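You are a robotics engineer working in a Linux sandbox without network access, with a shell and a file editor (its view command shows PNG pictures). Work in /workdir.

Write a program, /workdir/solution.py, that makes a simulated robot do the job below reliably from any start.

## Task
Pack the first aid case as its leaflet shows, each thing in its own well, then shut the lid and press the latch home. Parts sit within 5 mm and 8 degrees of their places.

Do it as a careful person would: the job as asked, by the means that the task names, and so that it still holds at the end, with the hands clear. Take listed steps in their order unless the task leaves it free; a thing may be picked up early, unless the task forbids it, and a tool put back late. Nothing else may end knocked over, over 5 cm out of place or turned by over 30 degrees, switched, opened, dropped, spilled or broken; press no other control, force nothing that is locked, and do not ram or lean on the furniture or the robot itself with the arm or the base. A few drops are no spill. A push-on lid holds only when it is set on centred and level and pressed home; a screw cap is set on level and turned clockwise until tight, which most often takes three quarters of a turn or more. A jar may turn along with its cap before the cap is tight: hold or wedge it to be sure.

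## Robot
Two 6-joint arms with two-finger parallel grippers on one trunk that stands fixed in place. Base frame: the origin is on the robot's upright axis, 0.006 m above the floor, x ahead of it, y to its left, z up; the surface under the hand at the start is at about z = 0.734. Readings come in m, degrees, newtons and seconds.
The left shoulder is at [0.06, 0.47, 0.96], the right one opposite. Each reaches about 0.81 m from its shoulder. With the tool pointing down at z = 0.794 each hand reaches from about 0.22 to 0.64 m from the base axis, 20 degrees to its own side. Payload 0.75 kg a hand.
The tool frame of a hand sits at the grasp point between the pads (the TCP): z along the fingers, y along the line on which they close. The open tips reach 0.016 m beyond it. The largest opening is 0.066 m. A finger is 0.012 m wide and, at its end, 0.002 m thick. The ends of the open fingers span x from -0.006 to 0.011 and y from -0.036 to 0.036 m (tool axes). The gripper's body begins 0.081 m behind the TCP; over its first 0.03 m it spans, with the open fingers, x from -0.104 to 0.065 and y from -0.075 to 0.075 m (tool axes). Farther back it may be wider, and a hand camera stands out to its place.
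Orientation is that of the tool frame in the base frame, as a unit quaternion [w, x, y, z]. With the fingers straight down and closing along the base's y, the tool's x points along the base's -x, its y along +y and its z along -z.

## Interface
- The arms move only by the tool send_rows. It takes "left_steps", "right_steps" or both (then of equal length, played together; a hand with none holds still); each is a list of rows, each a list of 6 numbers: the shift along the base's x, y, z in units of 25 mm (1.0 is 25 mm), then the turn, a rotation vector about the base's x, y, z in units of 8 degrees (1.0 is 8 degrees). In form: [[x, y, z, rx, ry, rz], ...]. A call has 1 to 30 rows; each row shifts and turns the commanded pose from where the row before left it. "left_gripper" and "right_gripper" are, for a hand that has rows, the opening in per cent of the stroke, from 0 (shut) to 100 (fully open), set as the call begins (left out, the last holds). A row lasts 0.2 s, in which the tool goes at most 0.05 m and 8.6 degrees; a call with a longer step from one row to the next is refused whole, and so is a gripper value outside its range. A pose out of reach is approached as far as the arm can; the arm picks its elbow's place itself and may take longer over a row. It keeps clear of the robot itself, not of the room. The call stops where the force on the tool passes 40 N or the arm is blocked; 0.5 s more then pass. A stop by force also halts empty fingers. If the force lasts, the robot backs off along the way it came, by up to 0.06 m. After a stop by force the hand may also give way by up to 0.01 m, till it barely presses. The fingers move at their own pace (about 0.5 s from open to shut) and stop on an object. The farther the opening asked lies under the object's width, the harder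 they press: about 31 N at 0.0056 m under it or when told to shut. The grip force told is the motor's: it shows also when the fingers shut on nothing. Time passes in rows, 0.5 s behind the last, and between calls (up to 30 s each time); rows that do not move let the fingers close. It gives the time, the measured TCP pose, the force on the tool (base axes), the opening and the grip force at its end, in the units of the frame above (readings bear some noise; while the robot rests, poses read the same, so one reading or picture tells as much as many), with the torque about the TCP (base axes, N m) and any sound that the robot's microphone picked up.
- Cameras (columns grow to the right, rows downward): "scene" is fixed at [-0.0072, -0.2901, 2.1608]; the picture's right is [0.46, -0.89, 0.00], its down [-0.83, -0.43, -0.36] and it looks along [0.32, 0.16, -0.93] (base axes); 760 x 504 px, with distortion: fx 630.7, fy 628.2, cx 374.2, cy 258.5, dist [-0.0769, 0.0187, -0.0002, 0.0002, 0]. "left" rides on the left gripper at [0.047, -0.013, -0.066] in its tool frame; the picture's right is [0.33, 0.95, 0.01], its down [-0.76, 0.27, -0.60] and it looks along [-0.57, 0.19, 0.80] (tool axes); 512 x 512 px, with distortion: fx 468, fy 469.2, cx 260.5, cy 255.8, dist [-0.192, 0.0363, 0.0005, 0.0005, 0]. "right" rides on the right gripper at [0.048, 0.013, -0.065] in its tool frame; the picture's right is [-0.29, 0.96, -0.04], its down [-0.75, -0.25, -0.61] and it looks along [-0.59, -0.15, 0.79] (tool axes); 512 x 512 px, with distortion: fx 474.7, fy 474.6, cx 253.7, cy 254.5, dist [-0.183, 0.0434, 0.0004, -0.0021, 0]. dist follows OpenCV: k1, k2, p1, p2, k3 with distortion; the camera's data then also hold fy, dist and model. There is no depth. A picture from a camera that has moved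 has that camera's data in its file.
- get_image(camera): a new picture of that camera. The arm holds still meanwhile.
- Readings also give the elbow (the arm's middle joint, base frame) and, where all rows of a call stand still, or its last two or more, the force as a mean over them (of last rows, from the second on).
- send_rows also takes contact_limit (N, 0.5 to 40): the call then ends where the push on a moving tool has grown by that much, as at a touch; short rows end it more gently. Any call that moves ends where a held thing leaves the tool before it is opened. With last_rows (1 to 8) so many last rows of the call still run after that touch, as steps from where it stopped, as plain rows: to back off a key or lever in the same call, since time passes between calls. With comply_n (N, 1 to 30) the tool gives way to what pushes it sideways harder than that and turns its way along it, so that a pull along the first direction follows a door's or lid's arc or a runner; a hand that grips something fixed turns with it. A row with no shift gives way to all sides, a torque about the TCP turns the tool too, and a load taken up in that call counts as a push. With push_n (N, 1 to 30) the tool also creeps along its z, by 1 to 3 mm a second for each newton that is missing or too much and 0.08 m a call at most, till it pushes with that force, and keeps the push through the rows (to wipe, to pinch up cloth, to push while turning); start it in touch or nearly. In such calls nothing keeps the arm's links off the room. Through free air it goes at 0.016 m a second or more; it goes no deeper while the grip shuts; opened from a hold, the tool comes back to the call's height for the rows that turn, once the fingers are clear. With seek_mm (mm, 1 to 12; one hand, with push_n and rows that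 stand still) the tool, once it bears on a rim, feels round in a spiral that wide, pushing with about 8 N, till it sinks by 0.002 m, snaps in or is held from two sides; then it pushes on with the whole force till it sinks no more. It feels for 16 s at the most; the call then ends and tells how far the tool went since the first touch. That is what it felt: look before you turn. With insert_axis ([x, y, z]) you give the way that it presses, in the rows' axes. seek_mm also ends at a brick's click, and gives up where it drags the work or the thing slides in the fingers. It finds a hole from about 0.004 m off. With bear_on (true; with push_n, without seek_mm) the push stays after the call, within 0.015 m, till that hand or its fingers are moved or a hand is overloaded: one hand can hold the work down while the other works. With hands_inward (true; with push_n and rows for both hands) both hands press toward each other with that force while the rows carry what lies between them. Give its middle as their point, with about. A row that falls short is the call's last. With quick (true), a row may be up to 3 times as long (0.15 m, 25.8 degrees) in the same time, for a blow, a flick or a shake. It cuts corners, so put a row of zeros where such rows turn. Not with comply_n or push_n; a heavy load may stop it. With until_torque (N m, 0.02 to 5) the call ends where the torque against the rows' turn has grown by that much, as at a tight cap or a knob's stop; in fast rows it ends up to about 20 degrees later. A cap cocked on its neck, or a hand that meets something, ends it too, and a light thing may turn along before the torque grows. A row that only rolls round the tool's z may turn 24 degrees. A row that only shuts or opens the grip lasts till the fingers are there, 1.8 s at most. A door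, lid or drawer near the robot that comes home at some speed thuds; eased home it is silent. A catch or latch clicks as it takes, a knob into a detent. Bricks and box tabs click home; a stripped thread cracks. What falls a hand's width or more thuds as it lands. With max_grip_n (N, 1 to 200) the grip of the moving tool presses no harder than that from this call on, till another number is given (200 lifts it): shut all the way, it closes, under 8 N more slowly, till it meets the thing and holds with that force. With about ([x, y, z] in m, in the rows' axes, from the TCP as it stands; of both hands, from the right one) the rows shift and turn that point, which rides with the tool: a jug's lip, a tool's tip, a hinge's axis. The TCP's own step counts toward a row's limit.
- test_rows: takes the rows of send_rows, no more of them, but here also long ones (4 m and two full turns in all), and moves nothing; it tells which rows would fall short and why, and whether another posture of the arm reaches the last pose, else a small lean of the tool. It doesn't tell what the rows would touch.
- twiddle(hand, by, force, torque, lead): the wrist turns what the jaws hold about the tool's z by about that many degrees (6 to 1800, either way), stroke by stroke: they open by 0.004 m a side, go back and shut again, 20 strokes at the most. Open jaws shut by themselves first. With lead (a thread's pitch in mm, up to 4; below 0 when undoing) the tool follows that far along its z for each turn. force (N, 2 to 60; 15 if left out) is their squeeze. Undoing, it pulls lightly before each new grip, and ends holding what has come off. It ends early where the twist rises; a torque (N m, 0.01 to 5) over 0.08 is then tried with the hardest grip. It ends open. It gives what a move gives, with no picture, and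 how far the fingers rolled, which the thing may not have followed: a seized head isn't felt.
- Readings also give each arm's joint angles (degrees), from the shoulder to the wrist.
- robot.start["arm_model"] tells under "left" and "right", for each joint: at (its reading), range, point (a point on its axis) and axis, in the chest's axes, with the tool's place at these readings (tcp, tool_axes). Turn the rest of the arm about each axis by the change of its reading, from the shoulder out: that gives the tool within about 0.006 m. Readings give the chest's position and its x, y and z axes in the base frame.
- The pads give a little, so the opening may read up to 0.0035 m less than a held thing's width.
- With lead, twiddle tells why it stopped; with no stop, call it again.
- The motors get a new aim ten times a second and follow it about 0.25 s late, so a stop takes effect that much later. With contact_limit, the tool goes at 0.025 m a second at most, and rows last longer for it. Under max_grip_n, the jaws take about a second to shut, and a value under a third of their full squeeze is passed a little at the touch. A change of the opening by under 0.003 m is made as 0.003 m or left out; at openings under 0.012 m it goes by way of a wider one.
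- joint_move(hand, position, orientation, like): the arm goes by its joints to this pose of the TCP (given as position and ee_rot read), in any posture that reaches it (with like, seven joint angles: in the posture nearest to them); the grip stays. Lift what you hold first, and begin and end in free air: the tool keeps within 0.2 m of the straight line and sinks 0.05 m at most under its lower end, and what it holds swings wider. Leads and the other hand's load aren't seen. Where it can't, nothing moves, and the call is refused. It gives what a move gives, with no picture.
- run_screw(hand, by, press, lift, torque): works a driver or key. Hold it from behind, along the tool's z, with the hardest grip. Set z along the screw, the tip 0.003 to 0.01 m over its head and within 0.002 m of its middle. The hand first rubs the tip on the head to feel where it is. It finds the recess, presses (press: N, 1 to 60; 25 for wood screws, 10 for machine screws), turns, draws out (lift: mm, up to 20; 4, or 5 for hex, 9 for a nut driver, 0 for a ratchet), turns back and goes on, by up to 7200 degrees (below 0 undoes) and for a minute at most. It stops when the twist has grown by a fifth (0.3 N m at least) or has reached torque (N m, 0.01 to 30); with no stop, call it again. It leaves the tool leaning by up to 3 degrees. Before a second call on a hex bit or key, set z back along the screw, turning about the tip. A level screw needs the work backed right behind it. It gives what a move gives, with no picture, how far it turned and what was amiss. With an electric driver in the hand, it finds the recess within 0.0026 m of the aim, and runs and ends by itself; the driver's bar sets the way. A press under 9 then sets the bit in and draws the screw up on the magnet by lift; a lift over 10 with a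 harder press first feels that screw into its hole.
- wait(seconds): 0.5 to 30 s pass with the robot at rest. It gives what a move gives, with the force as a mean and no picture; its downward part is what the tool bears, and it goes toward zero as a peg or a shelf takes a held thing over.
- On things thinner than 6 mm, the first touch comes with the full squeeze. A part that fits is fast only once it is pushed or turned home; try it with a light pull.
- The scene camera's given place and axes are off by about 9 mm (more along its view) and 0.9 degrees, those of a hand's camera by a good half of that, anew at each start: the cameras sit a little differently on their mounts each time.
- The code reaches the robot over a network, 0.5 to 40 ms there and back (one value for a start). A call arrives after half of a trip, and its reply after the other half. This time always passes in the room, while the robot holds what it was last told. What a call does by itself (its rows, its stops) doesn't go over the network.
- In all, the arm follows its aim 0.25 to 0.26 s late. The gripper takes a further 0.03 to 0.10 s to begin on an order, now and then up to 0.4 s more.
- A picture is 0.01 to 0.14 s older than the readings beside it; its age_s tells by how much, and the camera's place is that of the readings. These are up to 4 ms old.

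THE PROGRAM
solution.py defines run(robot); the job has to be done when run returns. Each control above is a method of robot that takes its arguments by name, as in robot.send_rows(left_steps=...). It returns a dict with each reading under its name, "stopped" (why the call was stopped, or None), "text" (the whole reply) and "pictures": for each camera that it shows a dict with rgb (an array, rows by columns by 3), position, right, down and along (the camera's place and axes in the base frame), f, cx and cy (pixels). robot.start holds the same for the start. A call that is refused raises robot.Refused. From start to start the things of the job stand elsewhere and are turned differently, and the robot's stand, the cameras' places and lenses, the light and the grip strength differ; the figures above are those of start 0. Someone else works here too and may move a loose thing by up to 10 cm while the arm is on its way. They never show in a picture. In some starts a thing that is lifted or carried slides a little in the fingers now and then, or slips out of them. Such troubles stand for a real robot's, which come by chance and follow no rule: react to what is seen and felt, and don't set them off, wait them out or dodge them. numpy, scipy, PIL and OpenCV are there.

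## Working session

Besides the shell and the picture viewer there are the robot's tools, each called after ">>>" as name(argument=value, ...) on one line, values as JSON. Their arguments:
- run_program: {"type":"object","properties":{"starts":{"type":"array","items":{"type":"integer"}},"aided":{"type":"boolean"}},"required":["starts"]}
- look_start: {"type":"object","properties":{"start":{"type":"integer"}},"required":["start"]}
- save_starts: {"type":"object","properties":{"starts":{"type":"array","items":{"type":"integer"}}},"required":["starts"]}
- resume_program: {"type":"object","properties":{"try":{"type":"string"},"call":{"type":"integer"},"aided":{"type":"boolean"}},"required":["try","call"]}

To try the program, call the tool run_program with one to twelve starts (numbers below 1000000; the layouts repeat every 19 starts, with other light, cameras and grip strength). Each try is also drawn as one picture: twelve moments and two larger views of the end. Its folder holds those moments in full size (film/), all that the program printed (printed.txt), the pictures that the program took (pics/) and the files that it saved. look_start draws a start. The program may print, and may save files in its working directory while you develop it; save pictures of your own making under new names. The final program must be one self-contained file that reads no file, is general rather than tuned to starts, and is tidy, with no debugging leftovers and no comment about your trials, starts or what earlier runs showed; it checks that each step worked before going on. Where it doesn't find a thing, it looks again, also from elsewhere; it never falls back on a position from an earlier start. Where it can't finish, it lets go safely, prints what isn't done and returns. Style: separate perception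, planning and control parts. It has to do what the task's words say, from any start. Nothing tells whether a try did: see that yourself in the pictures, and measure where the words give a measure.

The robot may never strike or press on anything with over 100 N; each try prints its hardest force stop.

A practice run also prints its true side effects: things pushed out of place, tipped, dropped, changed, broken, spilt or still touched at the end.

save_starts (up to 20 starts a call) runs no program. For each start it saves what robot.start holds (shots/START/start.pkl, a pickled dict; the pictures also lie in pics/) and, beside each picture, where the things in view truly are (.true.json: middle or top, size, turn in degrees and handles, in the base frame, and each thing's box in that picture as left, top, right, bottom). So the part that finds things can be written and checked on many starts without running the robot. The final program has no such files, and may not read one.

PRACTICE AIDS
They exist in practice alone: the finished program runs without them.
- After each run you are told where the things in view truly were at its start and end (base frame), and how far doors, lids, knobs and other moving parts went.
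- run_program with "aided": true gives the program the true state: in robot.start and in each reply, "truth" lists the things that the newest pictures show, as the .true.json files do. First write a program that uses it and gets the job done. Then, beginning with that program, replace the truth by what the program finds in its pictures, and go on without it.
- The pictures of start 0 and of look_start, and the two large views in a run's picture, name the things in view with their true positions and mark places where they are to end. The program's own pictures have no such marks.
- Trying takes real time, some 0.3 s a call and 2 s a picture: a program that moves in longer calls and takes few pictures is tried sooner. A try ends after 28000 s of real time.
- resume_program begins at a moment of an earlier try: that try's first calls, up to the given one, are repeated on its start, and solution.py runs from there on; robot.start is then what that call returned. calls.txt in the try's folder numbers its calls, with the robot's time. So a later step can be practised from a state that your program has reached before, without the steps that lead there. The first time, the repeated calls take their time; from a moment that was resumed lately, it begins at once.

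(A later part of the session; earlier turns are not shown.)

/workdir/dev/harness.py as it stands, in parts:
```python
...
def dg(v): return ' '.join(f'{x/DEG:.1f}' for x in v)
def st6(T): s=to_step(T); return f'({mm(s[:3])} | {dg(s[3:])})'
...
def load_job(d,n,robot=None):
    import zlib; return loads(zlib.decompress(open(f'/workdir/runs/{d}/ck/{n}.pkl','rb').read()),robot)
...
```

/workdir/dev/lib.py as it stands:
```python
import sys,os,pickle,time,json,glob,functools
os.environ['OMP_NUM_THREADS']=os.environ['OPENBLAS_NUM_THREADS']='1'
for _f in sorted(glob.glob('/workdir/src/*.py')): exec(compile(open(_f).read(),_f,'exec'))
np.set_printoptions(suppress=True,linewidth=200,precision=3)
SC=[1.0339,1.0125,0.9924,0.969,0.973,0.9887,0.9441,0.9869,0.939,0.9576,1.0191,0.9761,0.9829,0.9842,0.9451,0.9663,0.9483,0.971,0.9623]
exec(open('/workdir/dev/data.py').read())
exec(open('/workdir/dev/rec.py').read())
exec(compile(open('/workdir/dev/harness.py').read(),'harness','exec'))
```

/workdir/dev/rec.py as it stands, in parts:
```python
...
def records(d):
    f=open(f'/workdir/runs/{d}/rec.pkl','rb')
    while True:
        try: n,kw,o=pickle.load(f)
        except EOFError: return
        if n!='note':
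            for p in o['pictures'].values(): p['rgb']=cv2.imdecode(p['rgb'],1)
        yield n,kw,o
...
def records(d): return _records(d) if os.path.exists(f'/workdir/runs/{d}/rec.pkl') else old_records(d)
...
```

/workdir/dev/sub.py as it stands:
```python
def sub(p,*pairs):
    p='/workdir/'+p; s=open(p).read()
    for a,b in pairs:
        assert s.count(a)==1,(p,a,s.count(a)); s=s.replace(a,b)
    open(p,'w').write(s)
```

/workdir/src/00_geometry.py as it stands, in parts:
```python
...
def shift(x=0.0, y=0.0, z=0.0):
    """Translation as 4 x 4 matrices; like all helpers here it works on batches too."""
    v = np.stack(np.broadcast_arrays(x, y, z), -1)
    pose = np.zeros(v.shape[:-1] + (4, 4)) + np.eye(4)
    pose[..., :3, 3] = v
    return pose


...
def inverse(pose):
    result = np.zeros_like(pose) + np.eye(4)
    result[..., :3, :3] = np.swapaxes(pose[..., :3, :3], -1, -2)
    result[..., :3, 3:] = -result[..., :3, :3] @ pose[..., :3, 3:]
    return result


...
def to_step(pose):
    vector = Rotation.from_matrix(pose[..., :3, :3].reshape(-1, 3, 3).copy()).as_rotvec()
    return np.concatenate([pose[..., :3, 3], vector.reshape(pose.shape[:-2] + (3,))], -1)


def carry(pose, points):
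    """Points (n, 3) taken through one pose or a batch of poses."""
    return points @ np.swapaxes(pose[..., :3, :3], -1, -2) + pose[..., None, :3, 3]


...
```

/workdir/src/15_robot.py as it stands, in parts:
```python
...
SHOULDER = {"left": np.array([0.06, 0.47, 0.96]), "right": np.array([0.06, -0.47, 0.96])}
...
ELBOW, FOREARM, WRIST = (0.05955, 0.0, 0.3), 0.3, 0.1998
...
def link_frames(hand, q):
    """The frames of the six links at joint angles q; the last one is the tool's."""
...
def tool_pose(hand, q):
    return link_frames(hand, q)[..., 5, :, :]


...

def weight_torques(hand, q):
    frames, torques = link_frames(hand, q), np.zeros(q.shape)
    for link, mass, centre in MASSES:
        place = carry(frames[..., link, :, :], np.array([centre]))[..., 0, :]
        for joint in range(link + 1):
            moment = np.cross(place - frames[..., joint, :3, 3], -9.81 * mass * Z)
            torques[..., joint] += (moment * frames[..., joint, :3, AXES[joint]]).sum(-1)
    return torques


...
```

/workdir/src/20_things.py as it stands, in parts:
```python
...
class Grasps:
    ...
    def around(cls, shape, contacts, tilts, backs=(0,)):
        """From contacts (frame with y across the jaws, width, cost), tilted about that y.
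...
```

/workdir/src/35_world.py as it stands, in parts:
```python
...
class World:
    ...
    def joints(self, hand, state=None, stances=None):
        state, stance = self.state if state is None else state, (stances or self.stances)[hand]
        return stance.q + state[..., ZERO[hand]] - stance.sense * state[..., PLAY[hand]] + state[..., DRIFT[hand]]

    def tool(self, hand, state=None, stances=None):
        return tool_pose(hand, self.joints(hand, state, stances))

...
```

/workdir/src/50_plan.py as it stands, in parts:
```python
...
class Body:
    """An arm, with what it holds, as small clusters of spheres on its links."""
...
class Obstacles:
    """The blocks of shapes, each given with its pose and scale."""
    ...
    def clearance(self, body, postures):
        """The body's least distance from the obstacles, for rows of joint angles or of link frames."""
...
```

View /workdir/tmp/show.png

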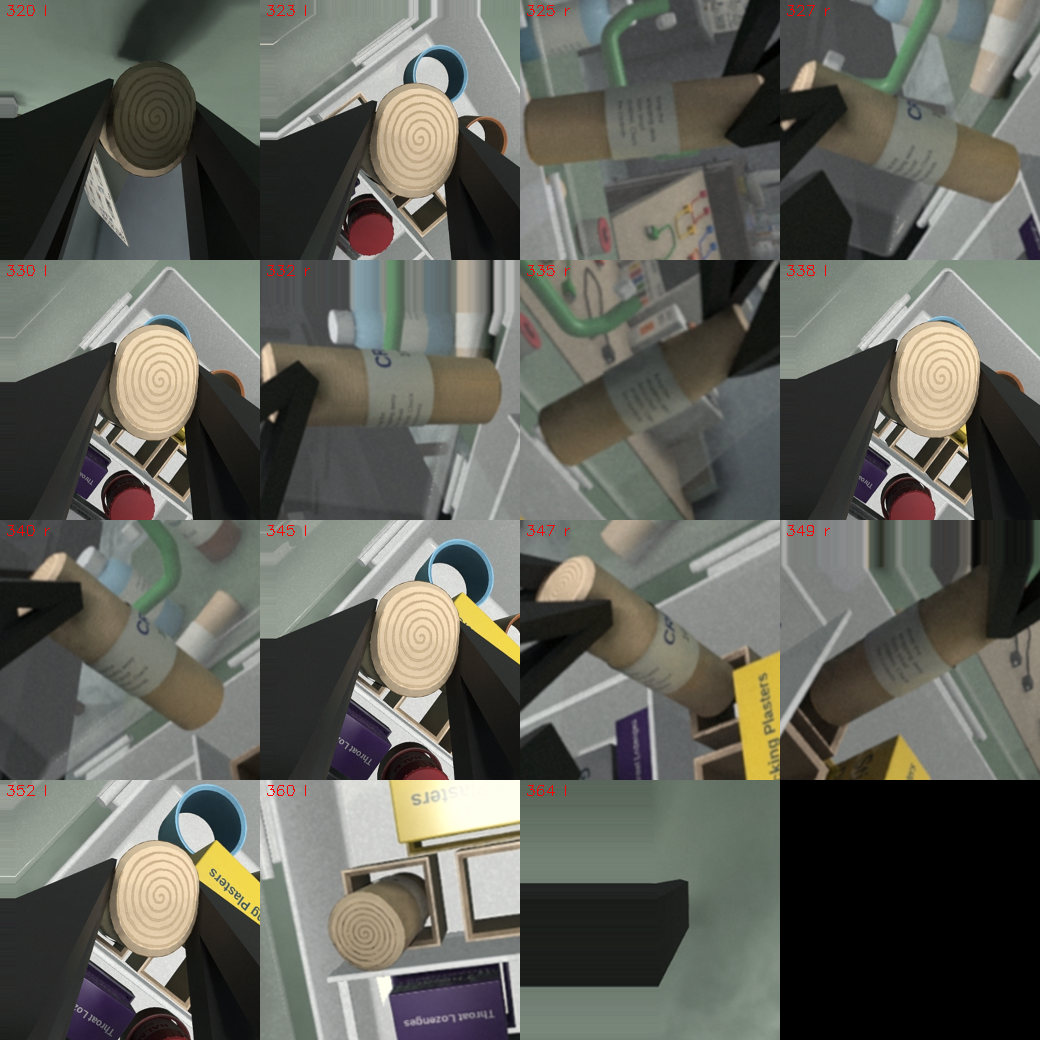

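```bash
cd /workdir; sed -i '1s/.*/import io,traceback\nfrom collections import Counter/' dev/harness.py; python - <<'EOF'
exec(open('/workdir/dev/lib.py').read())
j=load_job('034_start195',655); w=j.world; print(st6(w.desk), w.table, st6(w.tool('right')))
O=Obstacles.around(w); print(O.clearance(Body.now(w,'right'),w.joints('right')[None]))
b=Body.now(w,'right'); F=link_frames('right',w.joints('right'))[b.links]; P=carry(inverse(w.desk)@F,b.spheres[...,:3]); y=P[...,1]-b.spheres[...,3]; k=np.unravel_index(y.argmin(),y.shape); print(y.min(),P[k],b.spheres[k],b.links[k[0]])
for d in sorted(glob.glob('runs/03[04]_*')):
    n=sorted(int(os.path.basename(f)[:-4]) for f in glob.glob(d+'/ck/*'))
    try: print(d,st6(load_job(d[5:],n[0]).world.desk))
    except Exception as e: print(d,e)
import shutil
ims=[cv2.imread(f) for f in ['shots/5/pics/000_scene.png']]+[cv2.resize(cv2.imread(f),(760,504)) for f in sorted(glob.glob('runs/034_start195/film/*'))[9:10]]
cv2.imwrite('tmp/show.png',np.hstack(ims))
EOF
```

```text
(602.7 -83.0 0.0 | 0.0 0.0 -0.3) 0.7432670722440512 (387.1 -564.9 1159.6 | -65.3 -158.9 -29.0)
[-0.018]
-0.6130123996329992 [-0.157 -0.6    1.254] [-0.098 -0.014 -0.127  0.013] 5
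runs/030_start190 (528.5 -146.1 0.0 | 0.0 0.0 -3.2)
runs/030_start191 (583.1 -95.5 0.0 | 0.0 0.0 5.3)
runs/030_start192 (575.5 -277.9 0.0 | 0.0 0.0 3.6)
runs/030_start193 (560.7 -51.1 0.0 | 0.0 0.0 -2.2)
runs/030_start194 (570.0 20.0 0.0 | 0.0 0.0 4.0)
runs/030_start195 (611.3 -96.4 0.0 | 0.0 0.0 -1.4)
runs/034_start192 (579.6 -275.5 0.0 | 0.0 0.0 2.9)
runs/034_start194 (575.1 -88.2 0.0 | 0.0 0.0 1.4)
runs/034_start195 (602.7 -83.0 0.0 | 0.0 0.0 -0.3)
runs/034_start196 (601.0 -253.4 0.0 | 0.0 0.0 0.9)
runs/034_start197 (567.9 23.9 0.0 | 0.0 0.0 3.3)
runs/034_start198 (554.8 13.3 0.0 | 0.0 0.0 5.7)
```

View /workdir/tmp/show.png

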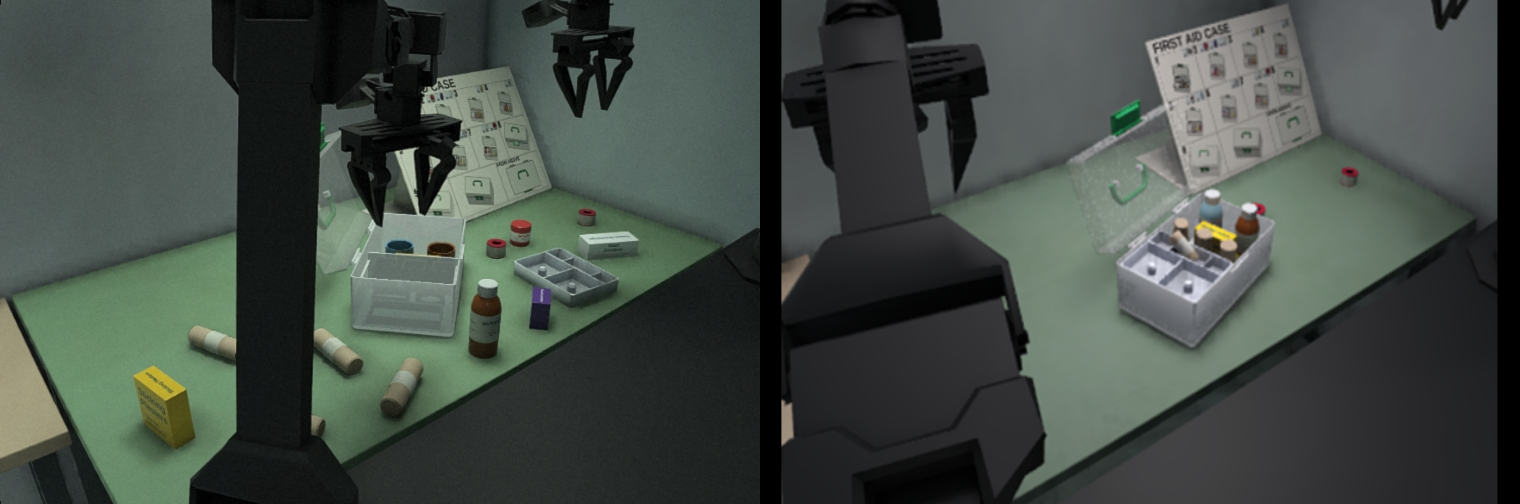

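```bash
cd /workdir; python - <<'EOF'
exec(open('/workdir/dev/lib.py').read())
k=0
for n,kw,o in records('034_start195'):
    if n=='note':
        if kw=='follow' and 640<=k<=655: print('   ',o['h'],o['who'],dg(o['q0']),'|',dg(o['goal']),'|',dg(o['got']))
        continue
    if n!='start': k+=1
    if 640<=k<=655 and 'right_steps' in kw: print(k,len(kw['right_steps']),np.sum(kw['right_steps'],0)[:3]*25,o['right_position'],o['right_joint angles'],[l for l in o['text'].split('\n') if not l.startswith(('left','right_','clock','chest','right joints'))])
    if k>656: break
EOF
```

```text
640 30 [  -5.376 -108.328  -62.96 ] [0.5832, -0.4516, 1.0355] [-1.3, 33.8, 0.0, 45.3, 8.8, 97.4, -15.3] []
641 12 [-13.277 -41.293 -23.634] [0.5706, -0.4934, 1.0121] [-7.8, 47.1, 0.0, 27.0, 14.9, 117.0, 46.3] []
    right look_at 11.1 16.3 66.6 6.9 66.3 -167.1 | -7.8 39.8 42.7 16.6 105.7 38.9 | -8.2 46.9 27.4 16.0 117.7 43.9
643 25 [-276.934   72.478  188.092] [0.5714, -0.496, 1.0242] [-7.8, 51.8, 0.0, 15.2, 15.1, 123.5, 49.7] ['right hand out of reach, approached as far as the arm can: row 1 (row 1: joint 5 at its end (1 is at the shoulder); short by 0.014 m and 2.0 degrees)']
    right park -7.8 47.1 27.1 15.0 116.9 46.3 | 14.0 -20.0 85.0 0.0 110.0 0.0 | -8.1 51.5 15.9 16.0 124.2 47.2
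    left look_at -13.1 -20.5 85.3 -2.2 109.4 1.5 | -28.6 2.0 84.9 27.2 95.8 85.3 | -28.6 1.9 84.9 27.2 95.9 85.3
    left park -27.7 1.5 84.9 24.8 95.5 86.6 | -14.0 -20.0 85.0 -0.0 110.0 -0.0 | -13.9 -19.8 85.1 -0.1 110.0 0.5
647 30 [ 270.091  137.556 -170.813] [0.5699, -0.4965, 1.0166] [-7.9, 53.9, 0.0, 12.9, 15.6, 125.4, 50.5] ['right hand out of reach, approached as far as the arm can: row 1 (row 1: joint 5 at its end (1 is at the shoulder); short by 0.038 m and 8.0 degrees)']
648 29 [-164.655  275.511   42.128] [0.4047, -0.2202, 1.0581] [60.0, 12.9, 0.0, 93.5, -60.2, 88.9, -22.7] []
    right look_at -7.7 54.9 11.2 15.5 126.4 50.5 | 68.1 36.2 53.4 -46.9 79.6 -138.6 | 59.6 12.8 93.7 -59.1 89.8 -25.1
650 27 [ 45.426 -76.36    8.965] [0.4467, -0.2989, 1.0782] [40.5, 17.2, 0.0, 72.3, -38.3, 102.1, -16.1] []
    right look_at 60.0 12.9 93.4 -60.2 88.9 -22.6 | 58.0 34.7 45.2 -36.3 92.5 -112.7 | 40.1 17.0 72.7 -37.3 102.9 -18.5
652 30 [ 14.912 -51.143  -2.518] [0.4674, -0.3481, 1.0649] [31.5, 11.5, 0.0, 80.4, -33.1, 90.4, -30.6] []
653 6 [-9.481 53.914  7.736] [0.4575, -0.2937, 1.0732] [41.2, 4.2, 0.0, 92.2, -42.1, 74.9, -46.9] []
    right look_at 40.5 17.1 72.4 -38.3 102.0 -16.0 | 52.5 20.5 66.6 -23.4 67.1 -153.3 | 40.8 4.0 92.5 -40.9 75.8 -49.5
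655 29 [-156.703 -339.802  118.199] [0.3905, -0.5672, 1.1589] [-26.5, 2.9, 0.0, 69.3, 19.3, 112.9, 27.4] ['stops so far: 1', 'stopped in row 24 (right hand): the arm was blocked (hand on something outside); the commanded pose is now the measured one']
    right park 41.2 4.2 92.2 -42.0 74.9 -47.1 | 14.0 -20.0 85.0 0.0 110.0 0.0 | -26.9 2.7 69.8 20.3 113.7 25.0
```

```bash
cd /workdir; cat > dev/odd.py <<'EOF'
exec(open('/workdir/dev/lib.py').read())
cv2.imdecode=lambda *a:None
for d in sys.argv[1:]:
    d=d.split('/')[-1]; k=0; c=0
    for n,kw,o in records(d):
        if n=='note':
            if kw=='follow':
                e=to_step(inverse(tool_pose(o['h'],o['goal']))@tool_pose(o['h'],o['got']))
                if (np.linalg.norm(e[:3])>.012 or np.linalg.norm(e[3:])>3*DEG) and k>8 and c<6: c+=1; print(d,k,o['h'],o['who'],dg(o['goal']),'|',dg(o['got']-o['goal']),round(np.linalg.norm(e[:3])*1e3))
            continue
        if n!='start': k+=1
        L=[l for l in o['text'].split('\n') if not l.startswith(('left_','right_','clock','chest','right joints','left joints','stops so'))]
        if n=='send_rows' and L and c<6: print(d,k,str(L)[:200])
EOF
python dev/odd.py runs/034_* runs/030_start19[0135]
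```

```text
034_start192 318 ['stopped in row 4 (right hand): the held thing left the tool; the commanded pose is now the measured one']
034_start192 318 right withdraw 18.3 62.0 36.7 41.5 79.9 123.4 | 0.4 0.9 0.9 0.4 -1.9 -1.4 15
034_start192 320 right withdraw 18.0 61.3 37.2 41.7 80.0 122.9 | -0.0 -0.5 -1.6 0.4 0.5 -0.0 15
034_start192 694 ['heard: thud']
034_start192 728 ['heard: click']
034_start195 631 ["right hand out of reach, approached as far as the arm can: row 11 (row 11: the arm would meet the robot's body; short by 0.007 m and 3.0 degrees)"]
034_start195 631 right look_at -76.8 -58.1 156.2 46.6 114.2 -9.8 | 5.0 3.7 -4.5 -2.0 -1.1 6.5 14
034_start195 634 right park 14.0 -20.0 85.0 0.0 110.0 0.0 | 1.0 1.7 -3.6 -3.8 4.2 3.4 13
034_start195 638 right look_at 13.2 19.1 63.5 2.9 70.5 -169.1 | -2.5 -3.0 3.4 5.0 -3.3 -0.4 15
034_start195 641 right look_at -7.8 39.8 42.7 16.6 105.7 38.9 | -0.3 7.2 -15.3 -0.6 12.0 5.0 15
034_start195 643 ['right hand out of reach, approached as far as the arm can: row 1 (row 1: joint 5 at its end (1 is at the shoulder); short by 0.014 m and 2.0 degrees)']
034_start195 643 right park 14.0 -20.0 85.0 0.0 110.0 0.0 | -22.1 71.5 -69.1 16.0 14.2 47.2 329
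034_start195 647 ['right hand out of reach, approached as far as the arm can: row 1 (row 1: joint 5 at its end (1 is at the shoulder); short by 0.038 m and 8.0 degrees)']
034_start195 648 right look_at 68.1 36.2 53.4 -46.9 79.6 -138.6 | -8.5 -23.4 40.3 -12.2 10.1 113.6 225
034_start196 739 ['heard: thud']
034_start196 768 ['heard: click']
034_start197 575 ['heard: thud']
034_start197 601 ['heard: click']
034_start198 1 ['head pan, tilt: [12.7, 58.6]']
034_start198 2 ['head pan, tilt: [12.7, 58.6]']
034_start198 3 ['head pan, tilt: [12.7, 58.6]']
034_start198 4 ['head pan, tilt: [12.7, 58.6]']
034_start198 5 ['head pan, tilt: [12.7, 58.6]']
034_start198 6 ['head pan, tilt: [12.7, 58.6]']
034_start198 7 ['head pan, tilt: [12.7, 58.6]']
034_start198 9 ['head pan, tilt: [12.7, 58.6]']
034_start198 11 ['head pan, tilt: [12.7, 58.6]']
034_start198 12 ['head pan, tilt: [12.7, 58.6]']
034_start198 14 ['head pan, tilt: [12.7, 58.6]']
034_start198 16 ['head pan, tilt: [12.7, 58.6]']
034_start198 17 ['head pan, tilt: [12.7, 58.6]']
034_start198 19 ['head pan, tilt: [12.7, 58.6]']
034_start198 21 ['head pan, tilt: [12.7, 58.6]']
034_start198 22 ['head pan, tilt: [12.7, 58.6]']
034_start198 23 ['head pan, tilt: [12.7, 58.6]']
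034_start198 25 ['head pan, tilt: [12.7, 58.6]']
034_start198 26 ['head pan, tilt: [12.7, 58.6]']
034_start198 28 ['head pan, tilt: [12.7, 58.6]']
034_start198 30 ['head pan, tilt: [12.7, 58.6]']
034_start198 31 ['head pan, tilt: [12.7, 58.6]']
034_start198 33 ['head pan, tilt: [12.7, 58.6]']
034_start198 35 ['head pan, tilt: [12.7, 58.6]']
034_start198 36 ['head pan, tilt: [12.7, 58.6]']
034_start198 38 ['head pan, tilt: [12.7, 58.6]']
034_start198 39 ['head pan, tilt: [12.7, 58.6]']
034_start198 41 ['head pan, tilt: [12.7, 58.6]']
034_start198 42 ['head pan, tilt: [12.7, 58.6]']
034_start198 44 ['head pan, tilt: [12.7, 58.6]']
034_start198 45 ['head pan, tilt: [12.7, 58.6]']
034_start198 47 ['head pan, tilt: [12.7, 58.6]']
034_start198 48 ['head pan, tilt: [12.7, 58.6]']
034_start198 50 ['head pan, tilt: [12.7, 58.6]']
034_start198 52 ['head pan, tilt: [12.7, 58.6]']
034_start198 54 ['head pan, tilt: [12.7, 58.6]']
034_start198 55 ['head pan, tilt: [12.7, 58.6]']
034_start198 57 ['head pan, tilt: [12.7, 58.6]']
034_start198 59 ['head pan, tilt: [12.7, 58.6]']
034_start198 61 ['head pan, tilt: [12.7, 58.6]']
034_start198 63 ['head pan, tilt: [12.7, 58.6]']
034_start198 64 ['head pan, tilt: [12.7, 58.6]']
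034_start198 66 ['head pan, tilt: [12.7, 58.6]']
034_start198 67 ['head pan, tilt: [12.7, 58.6]']
034_start198 69 ['head pan, tilt: [12.7, 58.6]']
034_start198 70 ['head pan, tilt: [12.7, 58.6]']
034_start198 72 ['head pan, tilt: [12.7, 58.6]']
034_start198 73 ['head pan, tilt: [12.7, 58.6]']
034_start198 75 ['head pan, tilt: [12.7, 58.6]']
034_start198 76 ['head pan, tilt: [12.7, 58.6]']
034_start198 78 ['head pan, tilt: [12.7, 58.6]']
034_start198 79 ['head pan, tilt: [12.7, 58.6]']
034_start198 81 ['head pan, tilt: [12.7, 58.6]']
034_start198 83 ['head pan, tilt: [12.7, 58.6]']
034_start198 84 ['head pan, tilt: [12.7, 58.6]']
034_start198 86 ['head pan, tilt: [12.7, 58.6]']
034_start198 87 ['head pan, tilt: [12.7, 58.6]']
034_start198 89 ['head pan, tilt: [12.7, 58.6]']
034_start198 91 ['head pan, tilt: [12.7, 58.6]']
034_start198 92 ['head pan, tilt: [12.7, 58.6]']
034_start198 94 ['head pan, tilt: [12.7, 58.6]']
034_start198 95 ['head pan, tilt: [12.7, 58.6]']
034_start198 96 ['head pan, tilt: [12.7, 58.6]']
034_start198 98 ['head pan, tilt: [12.7, 58.6]']
034_start198 99 ['head pan, tilt: [12.7, 58.6]']
034_start198 100 ['head pan, tilt: [12.7, 58.6]']
034_start198 101 ['head pan, tilt: [12.7, 58.6]']
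034_start198 102 ['head pan, tilt: [12.7, 58.6]']
034_start198 103 ['head pan, tilt: [12.7, 58.6]']
034_start198 104 ['head pan, tilt: [12.7, 58.6]']
034_start198 105 ['head pan, tilt: [12.7, 58.6]']
034_start198 107 ['head pan, tilt: [12.7, 58.6]']
034_start198 109 ['head pan, tilt: [12.7, 58.6]']
034_start198 110 ['head pan, tilt: [12.7, 58.6]']
034_start198 111 ['head pan, tilt: [12.7, 58.6]']
034_start198 113 ['head pan, tilt: [12.7, 58.6]']
034_start198 114 ['head pan, tilt: [12.7, 58.6]']
034_start198 115 ['head pan, tilt: [12.7, 58.6]']
034_start198 117 ['head pan, tilt: [12.7, 58.6]']
034_start198 118 ['head pan, tilt: [12.7, 58.6]']
034_start198 120 ['head pan, tilt: [12.7, 58.6]']
034_start198 121 ['head pan, tilt: [12.7, 58.6]']
034_start198 123 ['head pan, tilt: [12.7, 58.6]']
034_start198 125 ['head pan, tilt: [12.7, 58.6]']
034_start198 127 ['head pan, tilt: [12.7, 58.6]']
034_start198 128 ['head pan, tilt: [12.7, 58.6]']
034_start198 129 ['head pan, tilt: [12.7, 58.6]']
034_start198 130 ['head pan, tilt: [12.7, 58.6]']
034_start198 131 ['head pan, tilt: [12.7, 58.6]']
034_start198 132 ['head pan, tilt: [12.7, 58.6]']
034_start198 133 ['head pan, tilt: [12.7, 58.6]']
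034_start198 135 ['head pan, tilt: [12.7, 58.6]']
034_start198 137 ['head pan, tilt: [12.7, 58.6]']
034_start198 138 ['head pan, tilt: [12.7, 58.6]']
034_start198 139 ['head pan, tilt: [12.7, 58.6]']
034_start198 141 ['head pan, tilt: [12.7, 58.6]']
034_start198 142 ['head pan, tilt: [12.7, 58.6]']
034_start198 143 ['head pan, tilt: [12.7, 58.6]']
034_start198 144 ['head pan, tilt: [12.7, 58.6]']
034_start198 146 ['head pan, tilt: [12.7, 58.6]']
034_start198 147 ['head pan, tilt: [12.7, 58.6]']
034_start198 149 ['head pan, tilt: [12.7, 58.6]']
034_start198 151 ['head pan, tilt: [12.7, 58.6]']
034_start198 152 ['head pan, tilt: [12.7, 58.6]']
034_start198 153 ['head pan, tilt: [12.7, 58.6]']
034_start198 155 ['head pan, tilt: [12.7, 58.6]']
034_start198 156 ['head pan, tilt: [12.7, 58.6]']
034_start198 157 ['head pan, tilt: [12.7, 58.6]']
034_start198 158 ['head pan, tilt: [12.7, 58.6]']
034_start198 159 ['head pan, tilt: [12.7, 58.6]']
034_start198 161 ['head pan, tilt: [12.7, 58.6]']
034_start198 162 ['head pan, tilt: [12.7, 58.6]']
034_start198 163 ['head pan, tilt: [12.7, 58.6]']
034_start198 164 ['head pan, tilt: [12.7, 58.6]']
034_start198 165 ['head pan, tilt: [12.7, 58.6]']
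034_start198 167 ['head pan, tilt: [12.7, 58.6]']
034_start198 168 ['head pan, tilt: [12.7, 58.6]']
034_start198 170 ['head pan, tilt: [12.7, 58.6]']
034_start198 171 ['head pan, tilt: [12.7, 58.6]']
034_start198 172 ['head pan, tilt: [12.7, 58.6]']
034_start198 174 ['head pan, tilt: [12.7, 58.6]']
034_start198 175 ['head pan, tilt: [12.7, 58.6]']
034_start198 176 ['head pan, tilt: [12.7, 58.6]']
034_start198 177 ['head pan, tilt: [12.7, 58.6]']
034_start198 179 ['head pan, tilt: [12.7, 58.6]']
034_start198 180 ['head pan, tilt: [12.7, 58.6]']
034_start198 182 ['head pan, tilt: [12.7, 58.6]']
034_start198 183 ['head pan, tilt: [12.7, 58.6]']
034_start198 184 ['head pan, tilt: [12.7, 58.6]']
034_start198 186 ['head pan, tilt: [12.7, 58.6]']
034_start198 188 ['head pan, tilt: [12.7, 58.6]']
034_start198 190 ['head pan, tilt: [12.7, 58.6]']
034_start198 191 ['head pan, tilt: [12.7, 58.6]']
034_start198 192 ['head pan, tilt: [12.7, 58.6]']
034_start198 193 ['head pan, tilt: [12.7, 58.6]']
034_start198 194 ['head pan, tilt: [12.7, 58.6]']
034_start198 195 ['head pan, tilt: [12.7, 58.6]']
034_start198 197 ['head pan, tilt: [12.7, 58.6]']
034_start198 198 ['head pan, tilt: [12.7, 58.6]']
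034_start198 200 ['head pan, tilt: [12.7, 58.6]']
034_start198 201 ['head pan, tilt: [12.7, 58.6]']
034_start198 202 ['head pan, tilt: [12.7, 58.6]']
034_start198 204 ['head pan, tilt: [12.7, 58.6]']
034_start198 205 ['head pan, tilt: [12.7, 58.6]']
034_start198 206 ['head pan, tilt: [12.7, 58.6]']
034_start198 207 ['head pan, tilt: [12.7, 58.6]']
034_start198 208 ['head pan, tilt: [12.7, 58.6]']
034_start198 210 ['head pan, tilt: [12.7, 58.6]']
034_start198 211 ['head pan, tilt: [12.7, 58.6]']
034_start198 213 ['head pan, tilt: [12.7, 58.6]']
034_start198 214 ['head pan, tilt: [12.7, 58.6]']
034_start198 215 ['head pan, tilt: [12.7, 58.6]']
034_start198 217 ['head pan, tilt: [12.7, 58.6]']
034_start198 218 ['head pan, tilt: [12.7, 58.6]']
034_start198 219 ['head pan, tilt: [12.7, 58.6]']
034_start198 220 ['head pan, tilt: [12.7, 58.6]']
034_start198 221 ['head pan, tilt: [12.7, 58.6]']
034_start198 223 ['head pan, tilt: [12.7, 58.6]']
034_start198 224 ['head pan, tilt: [12.7, 58.6]']
034_start198 226 ['head pan, tilt: [12.7, 58.6]']
034_start198 227 ['head pan, tilt: [12.7, 58.6]']
034_start198 228 ['head pan, tilt: [12.7, 58.6]']
034_start198 230 ['head pan, tilt: [12.7, 58.6]']
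034_start198 231 ['head pan, tilt: [12.7, 58.6]']
034_start198 232 ['head pan, tilt: [12.7, 58.6]']
034_start198 234 ['head pan, tilt: [12.7, 58.6]']
034_start198 236 ['head pan, tilt: [12.7, 58.6]']
034_start198 237 ['head pan, tilt: [12.7, 58.6]']
034_start198 239 ['head pan, tilt: [12.7, 58.6]']
034_start198 241 ['head pan, tilt: [12.7, 58.6]']
034_start198 242 ['head pan, tilt: [12.7, 58.6]']
034_start198 243 ['head pan, tilt: [12.7, 58.6]']
034_start198 245 ['head pan, tilt: [12.7, 58.6]']
034_start198 246 ['head pan, tilt: [12.7, 58.6]']
034_start198 248 ['head pan, tilt: [12.7, 58.6]']
034_start198 250 ['head pan, tilt: [12.7, 58.6]']
034_start198 251 ['head pan, tilt: [12.7, 58.6]']
034_start198 252 ['head pan, tilt: [12.7, 58.6]']
034_start198 254 ['head pan, tilt: [12.7, 58.6]']
034_start198 255 ['head pan, tilt: [12.7, 58.6]']
034_start198 257 ['head pan, tilt: [12.7, 58.6]']
034_start198 258 ['head pan, tilt: [12.7, 58.6]']
034_start198 260 ['head pan, tilt: [12.7, 58.6]']
034_start198 261 ['head pan, tilt: [12.7, 58.6]']
034_start198 262 ['head pan, tilt: [12.7, 58.6]']
034_start198 263 ['head pan, tilt: [12.7, 58.6]']
034_start198 264 ['head pan, tilt: [12.7, 58.6]']
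034_start198 265 ['head pan, tilt: [12.7, 58.6]']
034_start198 267 ['head pan, tilt: [12.7, 58.6]']
034_start198 268 ['head pan, tilt: [12.7, 58.6]']
034_start198 270 ['head pan, tilt: [12.7, 58.6]']
034_start198 271 ['head pan, tilt: [12.7, 58.6]']
034_start198 272 ['head pan, tilt: [12.7, 58.6]']
034_start198 274 ['head pan, tilt: [12.7, 58.6]']
034_start198 275 ['head pan, tilt: [12.7, 58.6]']
034_start198 276 ['head pan, tilt: [12.7, 58.6]']
034_start198 277 ['head pan, tilt: [12.7, 58.6]']
034_start198 278 ['head pan, tilt: [12.7, 58.6]']
034_start198 279 ['head pan, tilt: [12.7, 58.6]']
034_start198 280 ['head pan, tilt: [12.7, 58.6]']
034_start198 282 ['head pan, tilt: [12.7, 58.6]']
034_start198 283 ['head pan, tilt: [12.7, 58.6]']
034_start198 285 ['head pan, tilt: [12.7, 58.6]']
034_start198 287 ['head pan, tilt: [12.7, 58.6]']
034_start198 288 ['head pan, tilt: [12.7, 58.6]']
034_start198 290 ['head pan, tilt: [12.7, 58.6]']
034_start198 291 ['head pan, tilt: [12.7, 58.6]']
034_start198 292 ['head pan, tilt: [12.7, 58.6]']
034_start198 294 ['head pan, tilt: [12.7, 58.6]']
034_start198 296 ['head pan, tilt: [12.7, 58.6]']
034_start198 297 ['head pan, tilt: [12.7, 58.6]']
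034_start198 299 ['head pan, tilt: [12.7, 58.6]']
034_start198 300 ['head pan, tilt: [12.7, 58.6]']
034_start198 301 ['head pan, tilt: [12.7, 58.6]']
034_start198 302 ['head pan, tilt: [12.7, 58.6]']
034_start198 303 ['head pan, tilt: [12.7, 58.6]']
034_start198 304 ['head pan, tilt: [12.7, 58.6]']
034_start198 305 ['head pan, tilt: [12.7, 58.6]']
034_start198 306 ['head pan, tilt: [12.7, 58.6]']
034_start198 308 ['head pan, tilt: [12.7, 58.6]']
034_start198 309 ['head pan, tilt: [12.7, 58.6]']
034_start198 311 ['head pan, tilt: [12.7, 58.6]']
034_start198 312 ['head pan, tilt: [12.7, 58.6]']
034_start198 313 ['head pan, tilt: [12.7, 58.6]']
034_start198 315 ['head pan, tilt: [12.7, 58.6]']
034_start198 316 ['head pan, tilt: [12.7, 58.6]']
034_start198 317 ['head pan, tilt: [12.7, 58.6]']
034_start198 318 ['head pan, tilt: [12.7, 58.6]']
034_start198 319 ['head pan, tilt: [12.7, 58.6]']
034_start198 320 ['head pan, tilt: [12.7, 58.6]']
034_start198 322 ['head pan, tilt: [12.7, 58.6]']
034_start198 323 ['head pan, tilt: [12.7, 58.6]']
034_start198 325 ['head pan, tilt: [12.7, 58.6]']
034_start198 327 ['head pan, tilt: [12.7, 58.6]']
034_start198 328 ['head pan, tilt: [12.7, 58.6]']
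034_start198 330 ['head pan, tilt: [12.7, 58.6]']
034_start198 331 ['head pan, tilt: [12.7, 58.6]']
034_start198 332 ['head pan, tilt: [12.7, 58.6]']
034_start198 334 ['head pan, tilt: [12.7, 58.6]']
034_start198 336 ['head pan, tilt: [12.7, 58.6]']
034_start198 337 ['head pan, tilt: [12.7, 58.6]']
034_start198 339 ['head pan, tilt: [12.7, 58.6]']
034_start198 340 ['head pan, tilt: [12.7, 58.6]']
034_start198 341 ['head pan, tilt: [12.7, 58.6]']
034_start198 342 ['head pan, tilt: [12.7, 58.6]']
034_start198 343 ['head pan, tilt: [12.7, 58.6]']
034_start198 344 ['head pan, tilt: [12.7, 58.6]']
034_start198 345 ['head pan, tilt: [12.7, 58.6]']
034_start198 346 ['head pan, tilt: [12.7, 58.6]']
034_start198 348 ['head pan, tilt: [12.7, 58.6]']
034_start198 349 ['head pan, tilt: [12.7, 58.6]']
034_start198 351 ['head pan, tilt: [12.7, 58.6]']
034_start198 352 ['head pan, tilt: [12.7, 58.6]']
034_start198 353 ['head pan, tilt: [12.7, 58.6]']
034_start198 355 ['head pan, tilt: [12.7, 58.6]']
034_start198 356 ['head pan, tilt: [12.7, 58.6]']
034_start198 357 ['head pan, tilt: [12.7, 58.6]']
034_start198 358 ['head pan, tilt: [12.7, 58.6]']
034_start198 359 ['head pan, tilt: [12.7, 58.6]']
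034_start198 360 ['head pan, tilt: [12.7, 58.6]']
034_start198 362 ['head pan, tilt: [12.7, 58.6]']
034_start198 363 ['head pan, tilt: [12.7, 58.6]']
034_start198 365 ['head pan, tilt: [12.7, 58.6]']
034_start198 367 ['head pan, tilt: [12.7, 58.6]']
034_start198 368 ['head pan, tilt: [12.7, 58.6]']
034_start198 369 ['head pan, tilt: [12.7, 58.6]']
034_start198 371 ['head pan, tilt: [12.7, 58.6]']
034_start198 373 ['head pan, tilt: [12.7, 58.6]']
034_start198 375 ['head pan, tilt: [12.7, 58.6]']
034_start198 376 ['head pan, tilt: [12.7, 58.6]']
034_start198 377 ['head pan, tilt: [12.7, 58.6]']
034_start198 378 ['head pan, tilt: [12.7, 58.6]']
034_start198 379 ['head pan, tilt: [12.7, 58.6]']
034_start198 380 ['head pan, tilt: [12.7, 58.6]']
034_start198 382 ['head pan, tilt: [12.7, 58.6]']
034_start198 383 ['head pan, tilt: [12.7, 58.6]']
034_start198 385 ['head pan, tilt: [12.7, 58.6]']
034_start198 386 ['head pan, tilt: [12.7, 58.6]']
034_start198 387 ['head pan, tilt: [12.7, 58.6]']
034_start198 389 ['head pan, tilt: [12.7, 58.6]']
034_start198 390 ['head pan, tilt: [12.7, 58.6]']
034_start198 391 ['head pan, tilt: [12.7, 58.6]']
034_start198 393 ['head pan, tilt: [12.7, 58.6]']
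034_start198 394 ['head pan, tilt: [12.7, 58.6]']
034_start198 396 ['head pan, tilt: [12.7, 58.6]']
034_start198 397 ['head pan, tilt: [12.7, 58.6]']
034_start198 398 ['head pan, tilt: [12.7, 58.6]']
034_start198 400 ['head pan, tilt: [12.7, 58.6]']
034_start198 402 ['head pan, tilt: [12.7, 58.6]']
034_start198 403 ['head pan, tilt: [12.7, 58.6]']
034_start198 404 ['head pan, tilt: [12.7, 58.6]']
034_start198 405 ['head pan, tilt: [12.7, 58.6]']
034_start198 406 ['head pan, tilt: [12.7, 58.6]']
034_start198 407 ['head pan, tilt: [12.7, 58.6]']
034_start198 409 ['head pan, tilt: [12.7, 58.6]']
034_start198 410 ['head pan, tilt: [12.7, 58.6]']
034_start198 412 ['head pan, tilt: [12.7, 58.6]']
034_start198 413 ['head pan, tilt: [12.7, 58.6]']
034_start198 414 ['head pan, tilt: [12.7, 58.6]']
034_start198 416 ['head pan, tilt: [12.7, 58.6]']
034_start198 417 ['head pan, tilt: [12.7, 58.6]']
034_start198 418 ['head pan, tilt: [12.7, 58.6]']
034_start198 420 ['head pan, tilt: [12.7, 58.6]']
034_start198 421 ['head pan, tilt: [12.7, 58.6]']
034_start198 423 ['head pan, tilt: [12.7, 58.6]']
034_start198 424 ['head pan, tilt: [12.7, 58.6]']
034_start198 425 ['head pan, tilt: [12.7, 58.6]']
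034_start198 427 ['head pan, tilt: [12.7, 58.6]']
034_start198 429 ['head pan, tilt: [12.7, 58.6]']
034_start198 430 ['head pan, tilt: [12.7, 58.6]']
034_start198 431 ['head pan, tilt: [12.7, 58.6]']
034_start198 432 ['head pan, tilt: [12.7, 58.6]']
034_start198 433 ['head pan, tilt: [12.7, 58.6]']
034_start198 434 ['head pan, tilt: [12.7, 58.6]']
034_start198 436 ['head pan, tilt: [12.7, 58.6]']
034_start198 437 ['head pan, tilt: [12.7, 58.6]']
034_start198 438 ['head pan, tilt: [12.7, 58.6]']
034_start198 440 ['head pan, tilt: [12.7, 58.6]']
034_start198 441 ['head pan, tilt: [12.7, 58.6]']
034_start198 442 ['head pan, tilt: [12.7, 58.6]']
034_start198 444 ['head pan, tilt: [12.7, 58.6]']
034_start198 445 ['head pan, tilt: [12.7, 58.6]']
034_start198 446 ['head pan, tilt: [12.7, 58.6]']
034_start198 448 ['head pan, tilt: [12.7, 58.6]']
034_start198 450 ['head pan, tilt: [12.7, 58.6]']
034_start198 451 ['head pan, tilt: [12.7, 58.6]']
034_start198 453 ['head pan, tilt: [12.7, 58.6]']
034_start198 455 ['head pan, tilt: [12.7, 58.6]']
034_start198 456 ['head pan, tilt: [12.7, 58.6]']
034_start198 457 ['head pan, tilt: [12.7, 58.6]']
034_start198 459 ['head pan, tilt: [12.7, 58.6]']
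034_start198 460 ['head pan, tilt: [12.7, 58.6]']
034_start198 461 ['head pan, tilt: [12.7, 58.6]']
034_start198 462 ['head pan, tilt: [12.7, 58.6]']
034_start198 463 ['head pan, tilt: [12.7, 58.6]']
034_start198 464 ['head pan, tilt: [12.7, 58.6]']
034_start198 465 ['head pan, tilt: [12.7, 58.6]']
034_start198 467 ['head pan, tilt: [12.7, 58.6]']
034_start198 468 ['head pan, tilt: [12.7, 58.6]']
034_start198 470 ['head pan, tilt: [12.7, 58.6]']
034_start198 471 ['head pan, tilt: [12.7, 58.6]']
034_start198 472 ['head pan, tilt: [12.7, 58.6]']
034_start198 474 ['head pan, tilt: [12.7, 58.6]']
034_start198 475 ['head pan, tilt: [12.7, 58.6]']
034_start198 476 ['head pan, tilt: [12.7, 58.6]']
034_start198 477 ['head pan, tilt: [12.7, 58.6]']
034_start198 478 ['head pan, tilt: [12.7, 58.6]']
034_start198 479 ['head pan, tilt: [12.7, 58.6]']
034_start198 480 ['head pan, tilt: [12.7, 58.6]']
034_start198 482 ['head pan, tilt: [12.7, 58.6]']
034_start198 485 ['head pan, tilt: [12.7, 58.6]']
034_start198 487 ['head pan, tilt: [12.7, 58.6]']
034_start198 489 ['head pan, tilt: [12.7, 58.6]']
034_start198 490 ['head pan, tilt: [12.7, 58.6]']
034_start198 491 ['head pan, tilt: [12.7, 58.6]']
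034_start198 492 ['head pan, tilt: [12.7, 58.6]']
034_start198 493 ['head pan, tilt: [12.7, 58.6]']
034_start198 495 ['head pan, tilt: [12.7, 58.6]']
034_start198 497 ['head pan, tilt: [12.7, 58.6]']
034_start198 499 ['head pan, tilt: [12.7, 58.6]']
034_start198 500 ['head pan, tilt: [12.7, 58.6]']
034_start198 501 ['head pan, tilt: [12.7, 58.6]']
034_start198 503 ['head pan, tilt: [12.7, 58.6]']
034_start198 505 ['head pan, tilt: [12.7, 58.6]']
034_start198 506 ['head pan, tilt: [12.7, 58.6]']
034_start198 508 ['head pan, tilt: [12.7, 58.6]']
034_start198 509 ['head pan, tilt: [12.7, 58.6]']
034_start198 511 ['head pan, tilt: [12.7, 58.6]']
034_start198 512 ['head pan, tilt: [12.7, 58.6]']
034_start198 514 ['head pan, tilt: [12.7, 58.6]']
034_start198 515 ['head pan, tilt: [12.7, 58.6]']
034_start198 517 ['head pan, tilt: [12.7, 58.6]']
034_start198 518 ['head pan, tilt: [12.7, 58.6]']
034_start198 520 ['head pan, tilt: [12.7, 58.6]']
034_start198 521 ['head pan, tilt: [12.7, 58.6]']
034_start198 523 ['head pan, tilt: [12.7, 58.6]']
034_start198 524 ['head pan, tilt: [12.7, 58.6]']
034_start198 526 ['head pan, tilt: [12.7, 58.6]']
034_start198 527 ['head pan, tilt: [12.7, 58.6]']
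034_start198 529 ['head pan, tilt: [12.7, 58.6]']
034_start198 531 ['head pan, tilt: [12.7, 58.6]']
034_start198 532 ['head pan, tilt: [12.7, 58.6]']
034_start198 534 ['head pan, tilt: [12.7, 58.6]']
034_start198 535 ['head pan, tilt: [12.7, 58.6]']
034_start198 537 ['head pan, tilt: [12.7, 58.6]']
034_start198 539 ['head pan, tilt: [12.7, 58.6]']
034_start198 540 ['head pan, tilt: [12.7, 58.6]']
034_start198 542 ['head pan, tilt: [12.7, 58.6]']
034_start198 543 ['head pan, tilt: [12.7, 58.6]']
034_start198 545 ['head pan, tilt: [12.7, 58.6]']
034_start198 546 ['head pan, tilt: [12.7, 58.6]']
034_start198 548 ['head pan, tilt: [12.7, 58.6]']
034_start198 549 ['head pan, tilt: [12.7, 58.6]']
034_start198 551 ['head pan, tilt: [12.7, 58.6]']
034_start198 552 ['head pan, tilt: [12.7, 58.6]']
034_start198 554 ['head pan, tilt: [12.7, 58.6]']
034_start198 556 ['head pan, tilt: [12.7, 58.6]']
034_start198 558 ['head pan, tilt: [12.7, 58.6]']
034_start198 559 ['head pan, tilt: [12.7, 58.6]']
034_start198 561 ['head pan, tilt: [12.7, 58.6]']
034_start198 562 ['head pan, tilt: [12.7, 58.6]']
034_start198 564 ['head pan, tilt: [12.7, 58.6]']
034_start198 565 ['head pan, tilt: [12.7, 58.6]']
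034_start198 567 ['head pan, tilt: [12.7, 58.6]']
034_start198 568 ['head pan, tilt: [12.7, 58.6]']
034_start198 570 ['head pan, tilt: [12.7, 58.6]']
034_start198 571 ['head pan, tilt: [12.7, 58.6]']
034_start198 573 ['head pan, tilt: [12.7, 58.6]']
034_start198 574 ['head pan, tilt: [12.7, 58.6]']
034_start198 576 ['head pan, tilt: [12.7, 58.6]']
034_start198 577 ['head pan, tilt: [12.7, 58.6]']
034_start198 579 ['head pan, tilt: [12.7, 58.6]']
034_start198 580 ['head pan, tilt: [12.7, 58.6]']
034_start198 582 ['head pan, tilt: [12.7, 58.6]']
034_start198 583 ['head pan, tilt: [12.7, 58.6]']
034_start198 585 ['head pan, tilt: [12.7, 58.6]']
034_start198 586 ['head pan, tilt: [12.7, 58.6]']
034_start198 588 ['head pan, tilt: [12.7, 58.6]']
034_start198 589 ['head pan, tilt: [12.7, 58.6]']
034_start198 591 ['head pan, tilt: [12.7, 58.6]']
034_start198 592 ['head pan, tilt: [12.7, 58.6]']
034_start198 594 ['head pan, tilt: [12.7, 58.6]']
034_start198 595 ['head pan, tilt: [12.7, 58.6]']
034_start198 597 ['head pan, tilt: [12.7, 58.6]']
034_start198 598 ['head pan, tilt: [12.7, 58.6]']
034_start198 600 ['head pan, tilt: [12.7, 58.6]']
034_start198 601 ['head pan, tilt: [12.7, 58.6]']
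034_start198 603 ['head pan, tilt: [12.7, 58.6]']
034_start198 604 ['head pan, tilt: [12.7, 58.6]']
034_start198 606 ['head pan, tilt: [12.7, 58.6]']
034_start198 607 ['head pan, tilt: [12.7, 58.6]']
034_start198 609 ['head pan, tilt: [12.7, 58.6]']
034_start198 610 ['head pan, tilt: [12.7, 58.6]']
034_start198 612 ['head pan, tilt: [12.7, 58.6]']
034_start198 613 ['head pan, tilt: [12.7, 58.6]']
034_start198 615 ['head pan, tilt: [12.7, 58.6]']
034_start198 617 ['head pan, tilt: [12.7, 58.6]']
034_start198 618 ['head pan, tilt: [12.7, 58.6]']
030_start190 127 ['stopped in row 6 (right hand): the held thing left the tool; the commanded pose is now the measured one']
030_start190 131 right park 14.0 -20.0 85.0 0.0 110.0 0.0 | -0.4 3.3 -6.1 0.8 4.3 -0.2 16
030_start190 499 left slide_case -58.3 37.0 82.2 23.5 59.2 88.5 | 1.8 -0.3 0.5 0.9 -0.1 -1.0 18
030_start190 638 ['heard: thud']
030_start190 666 ['heard: click']
030_start191 510 ['heard: thud']
030_start191 538 ['heard: click']
030_start193 351 right settle 47.0 24.9 135.9 -103.8 25.5 -34.6 | -0.3 -1.9 0.0 -0.4 0.9 0.4 15
030_start193 352 right settle 47.0 24.9 135.9 -103.8 25.5 -34.6 | -0.2 -1.7 -0.2 -0.1 0.9 0.1 15
030_start193 353 right settle 47.0 24.9 135.9 -103.8 25.5 -34.6 | -0.3 -1.5 -0.2 -0.4 0.9 0.3 14
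030_start193 569 ['heard: thud']
030_start193 593 ['heard: click']
```

```bash
cd /workdir; sed -i "s/'stops so'))/'stops so','head pan','heard'))/" dev/odd.py; cat > tmp/e.py <<'EOF'
exec(open('dev/sub.py').read())
sub('src/15_robot.py',('''def weight_torques(hand, q):
''','''def shoulder_gap(q):
    """How far the middle of the hand keeps from its own shoulder."""
    bend, swivel, pitch = q[..., 2], q[..., 3], q[..., 4]
    x = 0.15 * np.sin(pitch) * np.cos(swivel) + ELBOW[0] * np.cos(bend) - ELBOW[2] * np.sin(bend)
    z = 0.15 * np.cos(pitch) + FOREARM + ELBOW[0] * np.sin(bend) + ELBOW[2] * np.cos(bend)
    return np.sqrt(x ** 2 + (0.15 * np.sin(pitch) * np.sin(swivel)) ** 2 + z ** 2)


def weight_torques(hand, q):
'''))
EOF
python tmp/e.py; python - <<'EOF' | head -30
exec(open('/workdir/dev/lib.py').read())
cv2.imdecode=lambda *a:None
q=np.radians([-71.8,-54.4,151.7,44.6,113.1,-3.3]); print(shoulder_gap(q),np.linalg.norm((tool_pose('right',q)@shift(z=-.05))[:3,3]-SHOULDER['right']),tool_pose('right',q)[:3,3])
Q=[]
for d in glob.glob('runs/034_*')+glob.glob('runs/030_*'):
    for n,kw,o in records(d[5:]):
        if n=='note' and kw=='follow': Q.append((shoulder_gap(o['got']),o['who']))
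Q.sort(); print([(round(float(a),3),b) for a,b in Q[:14]]); print([(round(float(a),3),b) for a,b in Q if b!='look_at'][:8])
EOF
```

```text
0.13678211739239818 0.13678611445952207 [ 0.181 -0.424  1.025]
[(0.098, 'look_at'), (0.137, 'look_at'), (0.155, 'look_at'), (0.156, 'look_at'), (0.158, 'look_at'), (0.162, 'look_at'), (0.175, 'look_at'), (0.175, 'look_at'), (0.175, 'look_at'), (0.18, 'look_at'), (0.187, 'look_at'), (0.189, 'look_at'), (0.192, 'look_at'), (0.194, 'look_at')]
[(0.249, 'seize'), (0.255, 'withdraw'), (0.256, 'seize'), (0.257, 'seize'), (0.263, 'withdraw'), (0.264, 'place'), (0.265, 'seize'), (0.269, 'place')]
```

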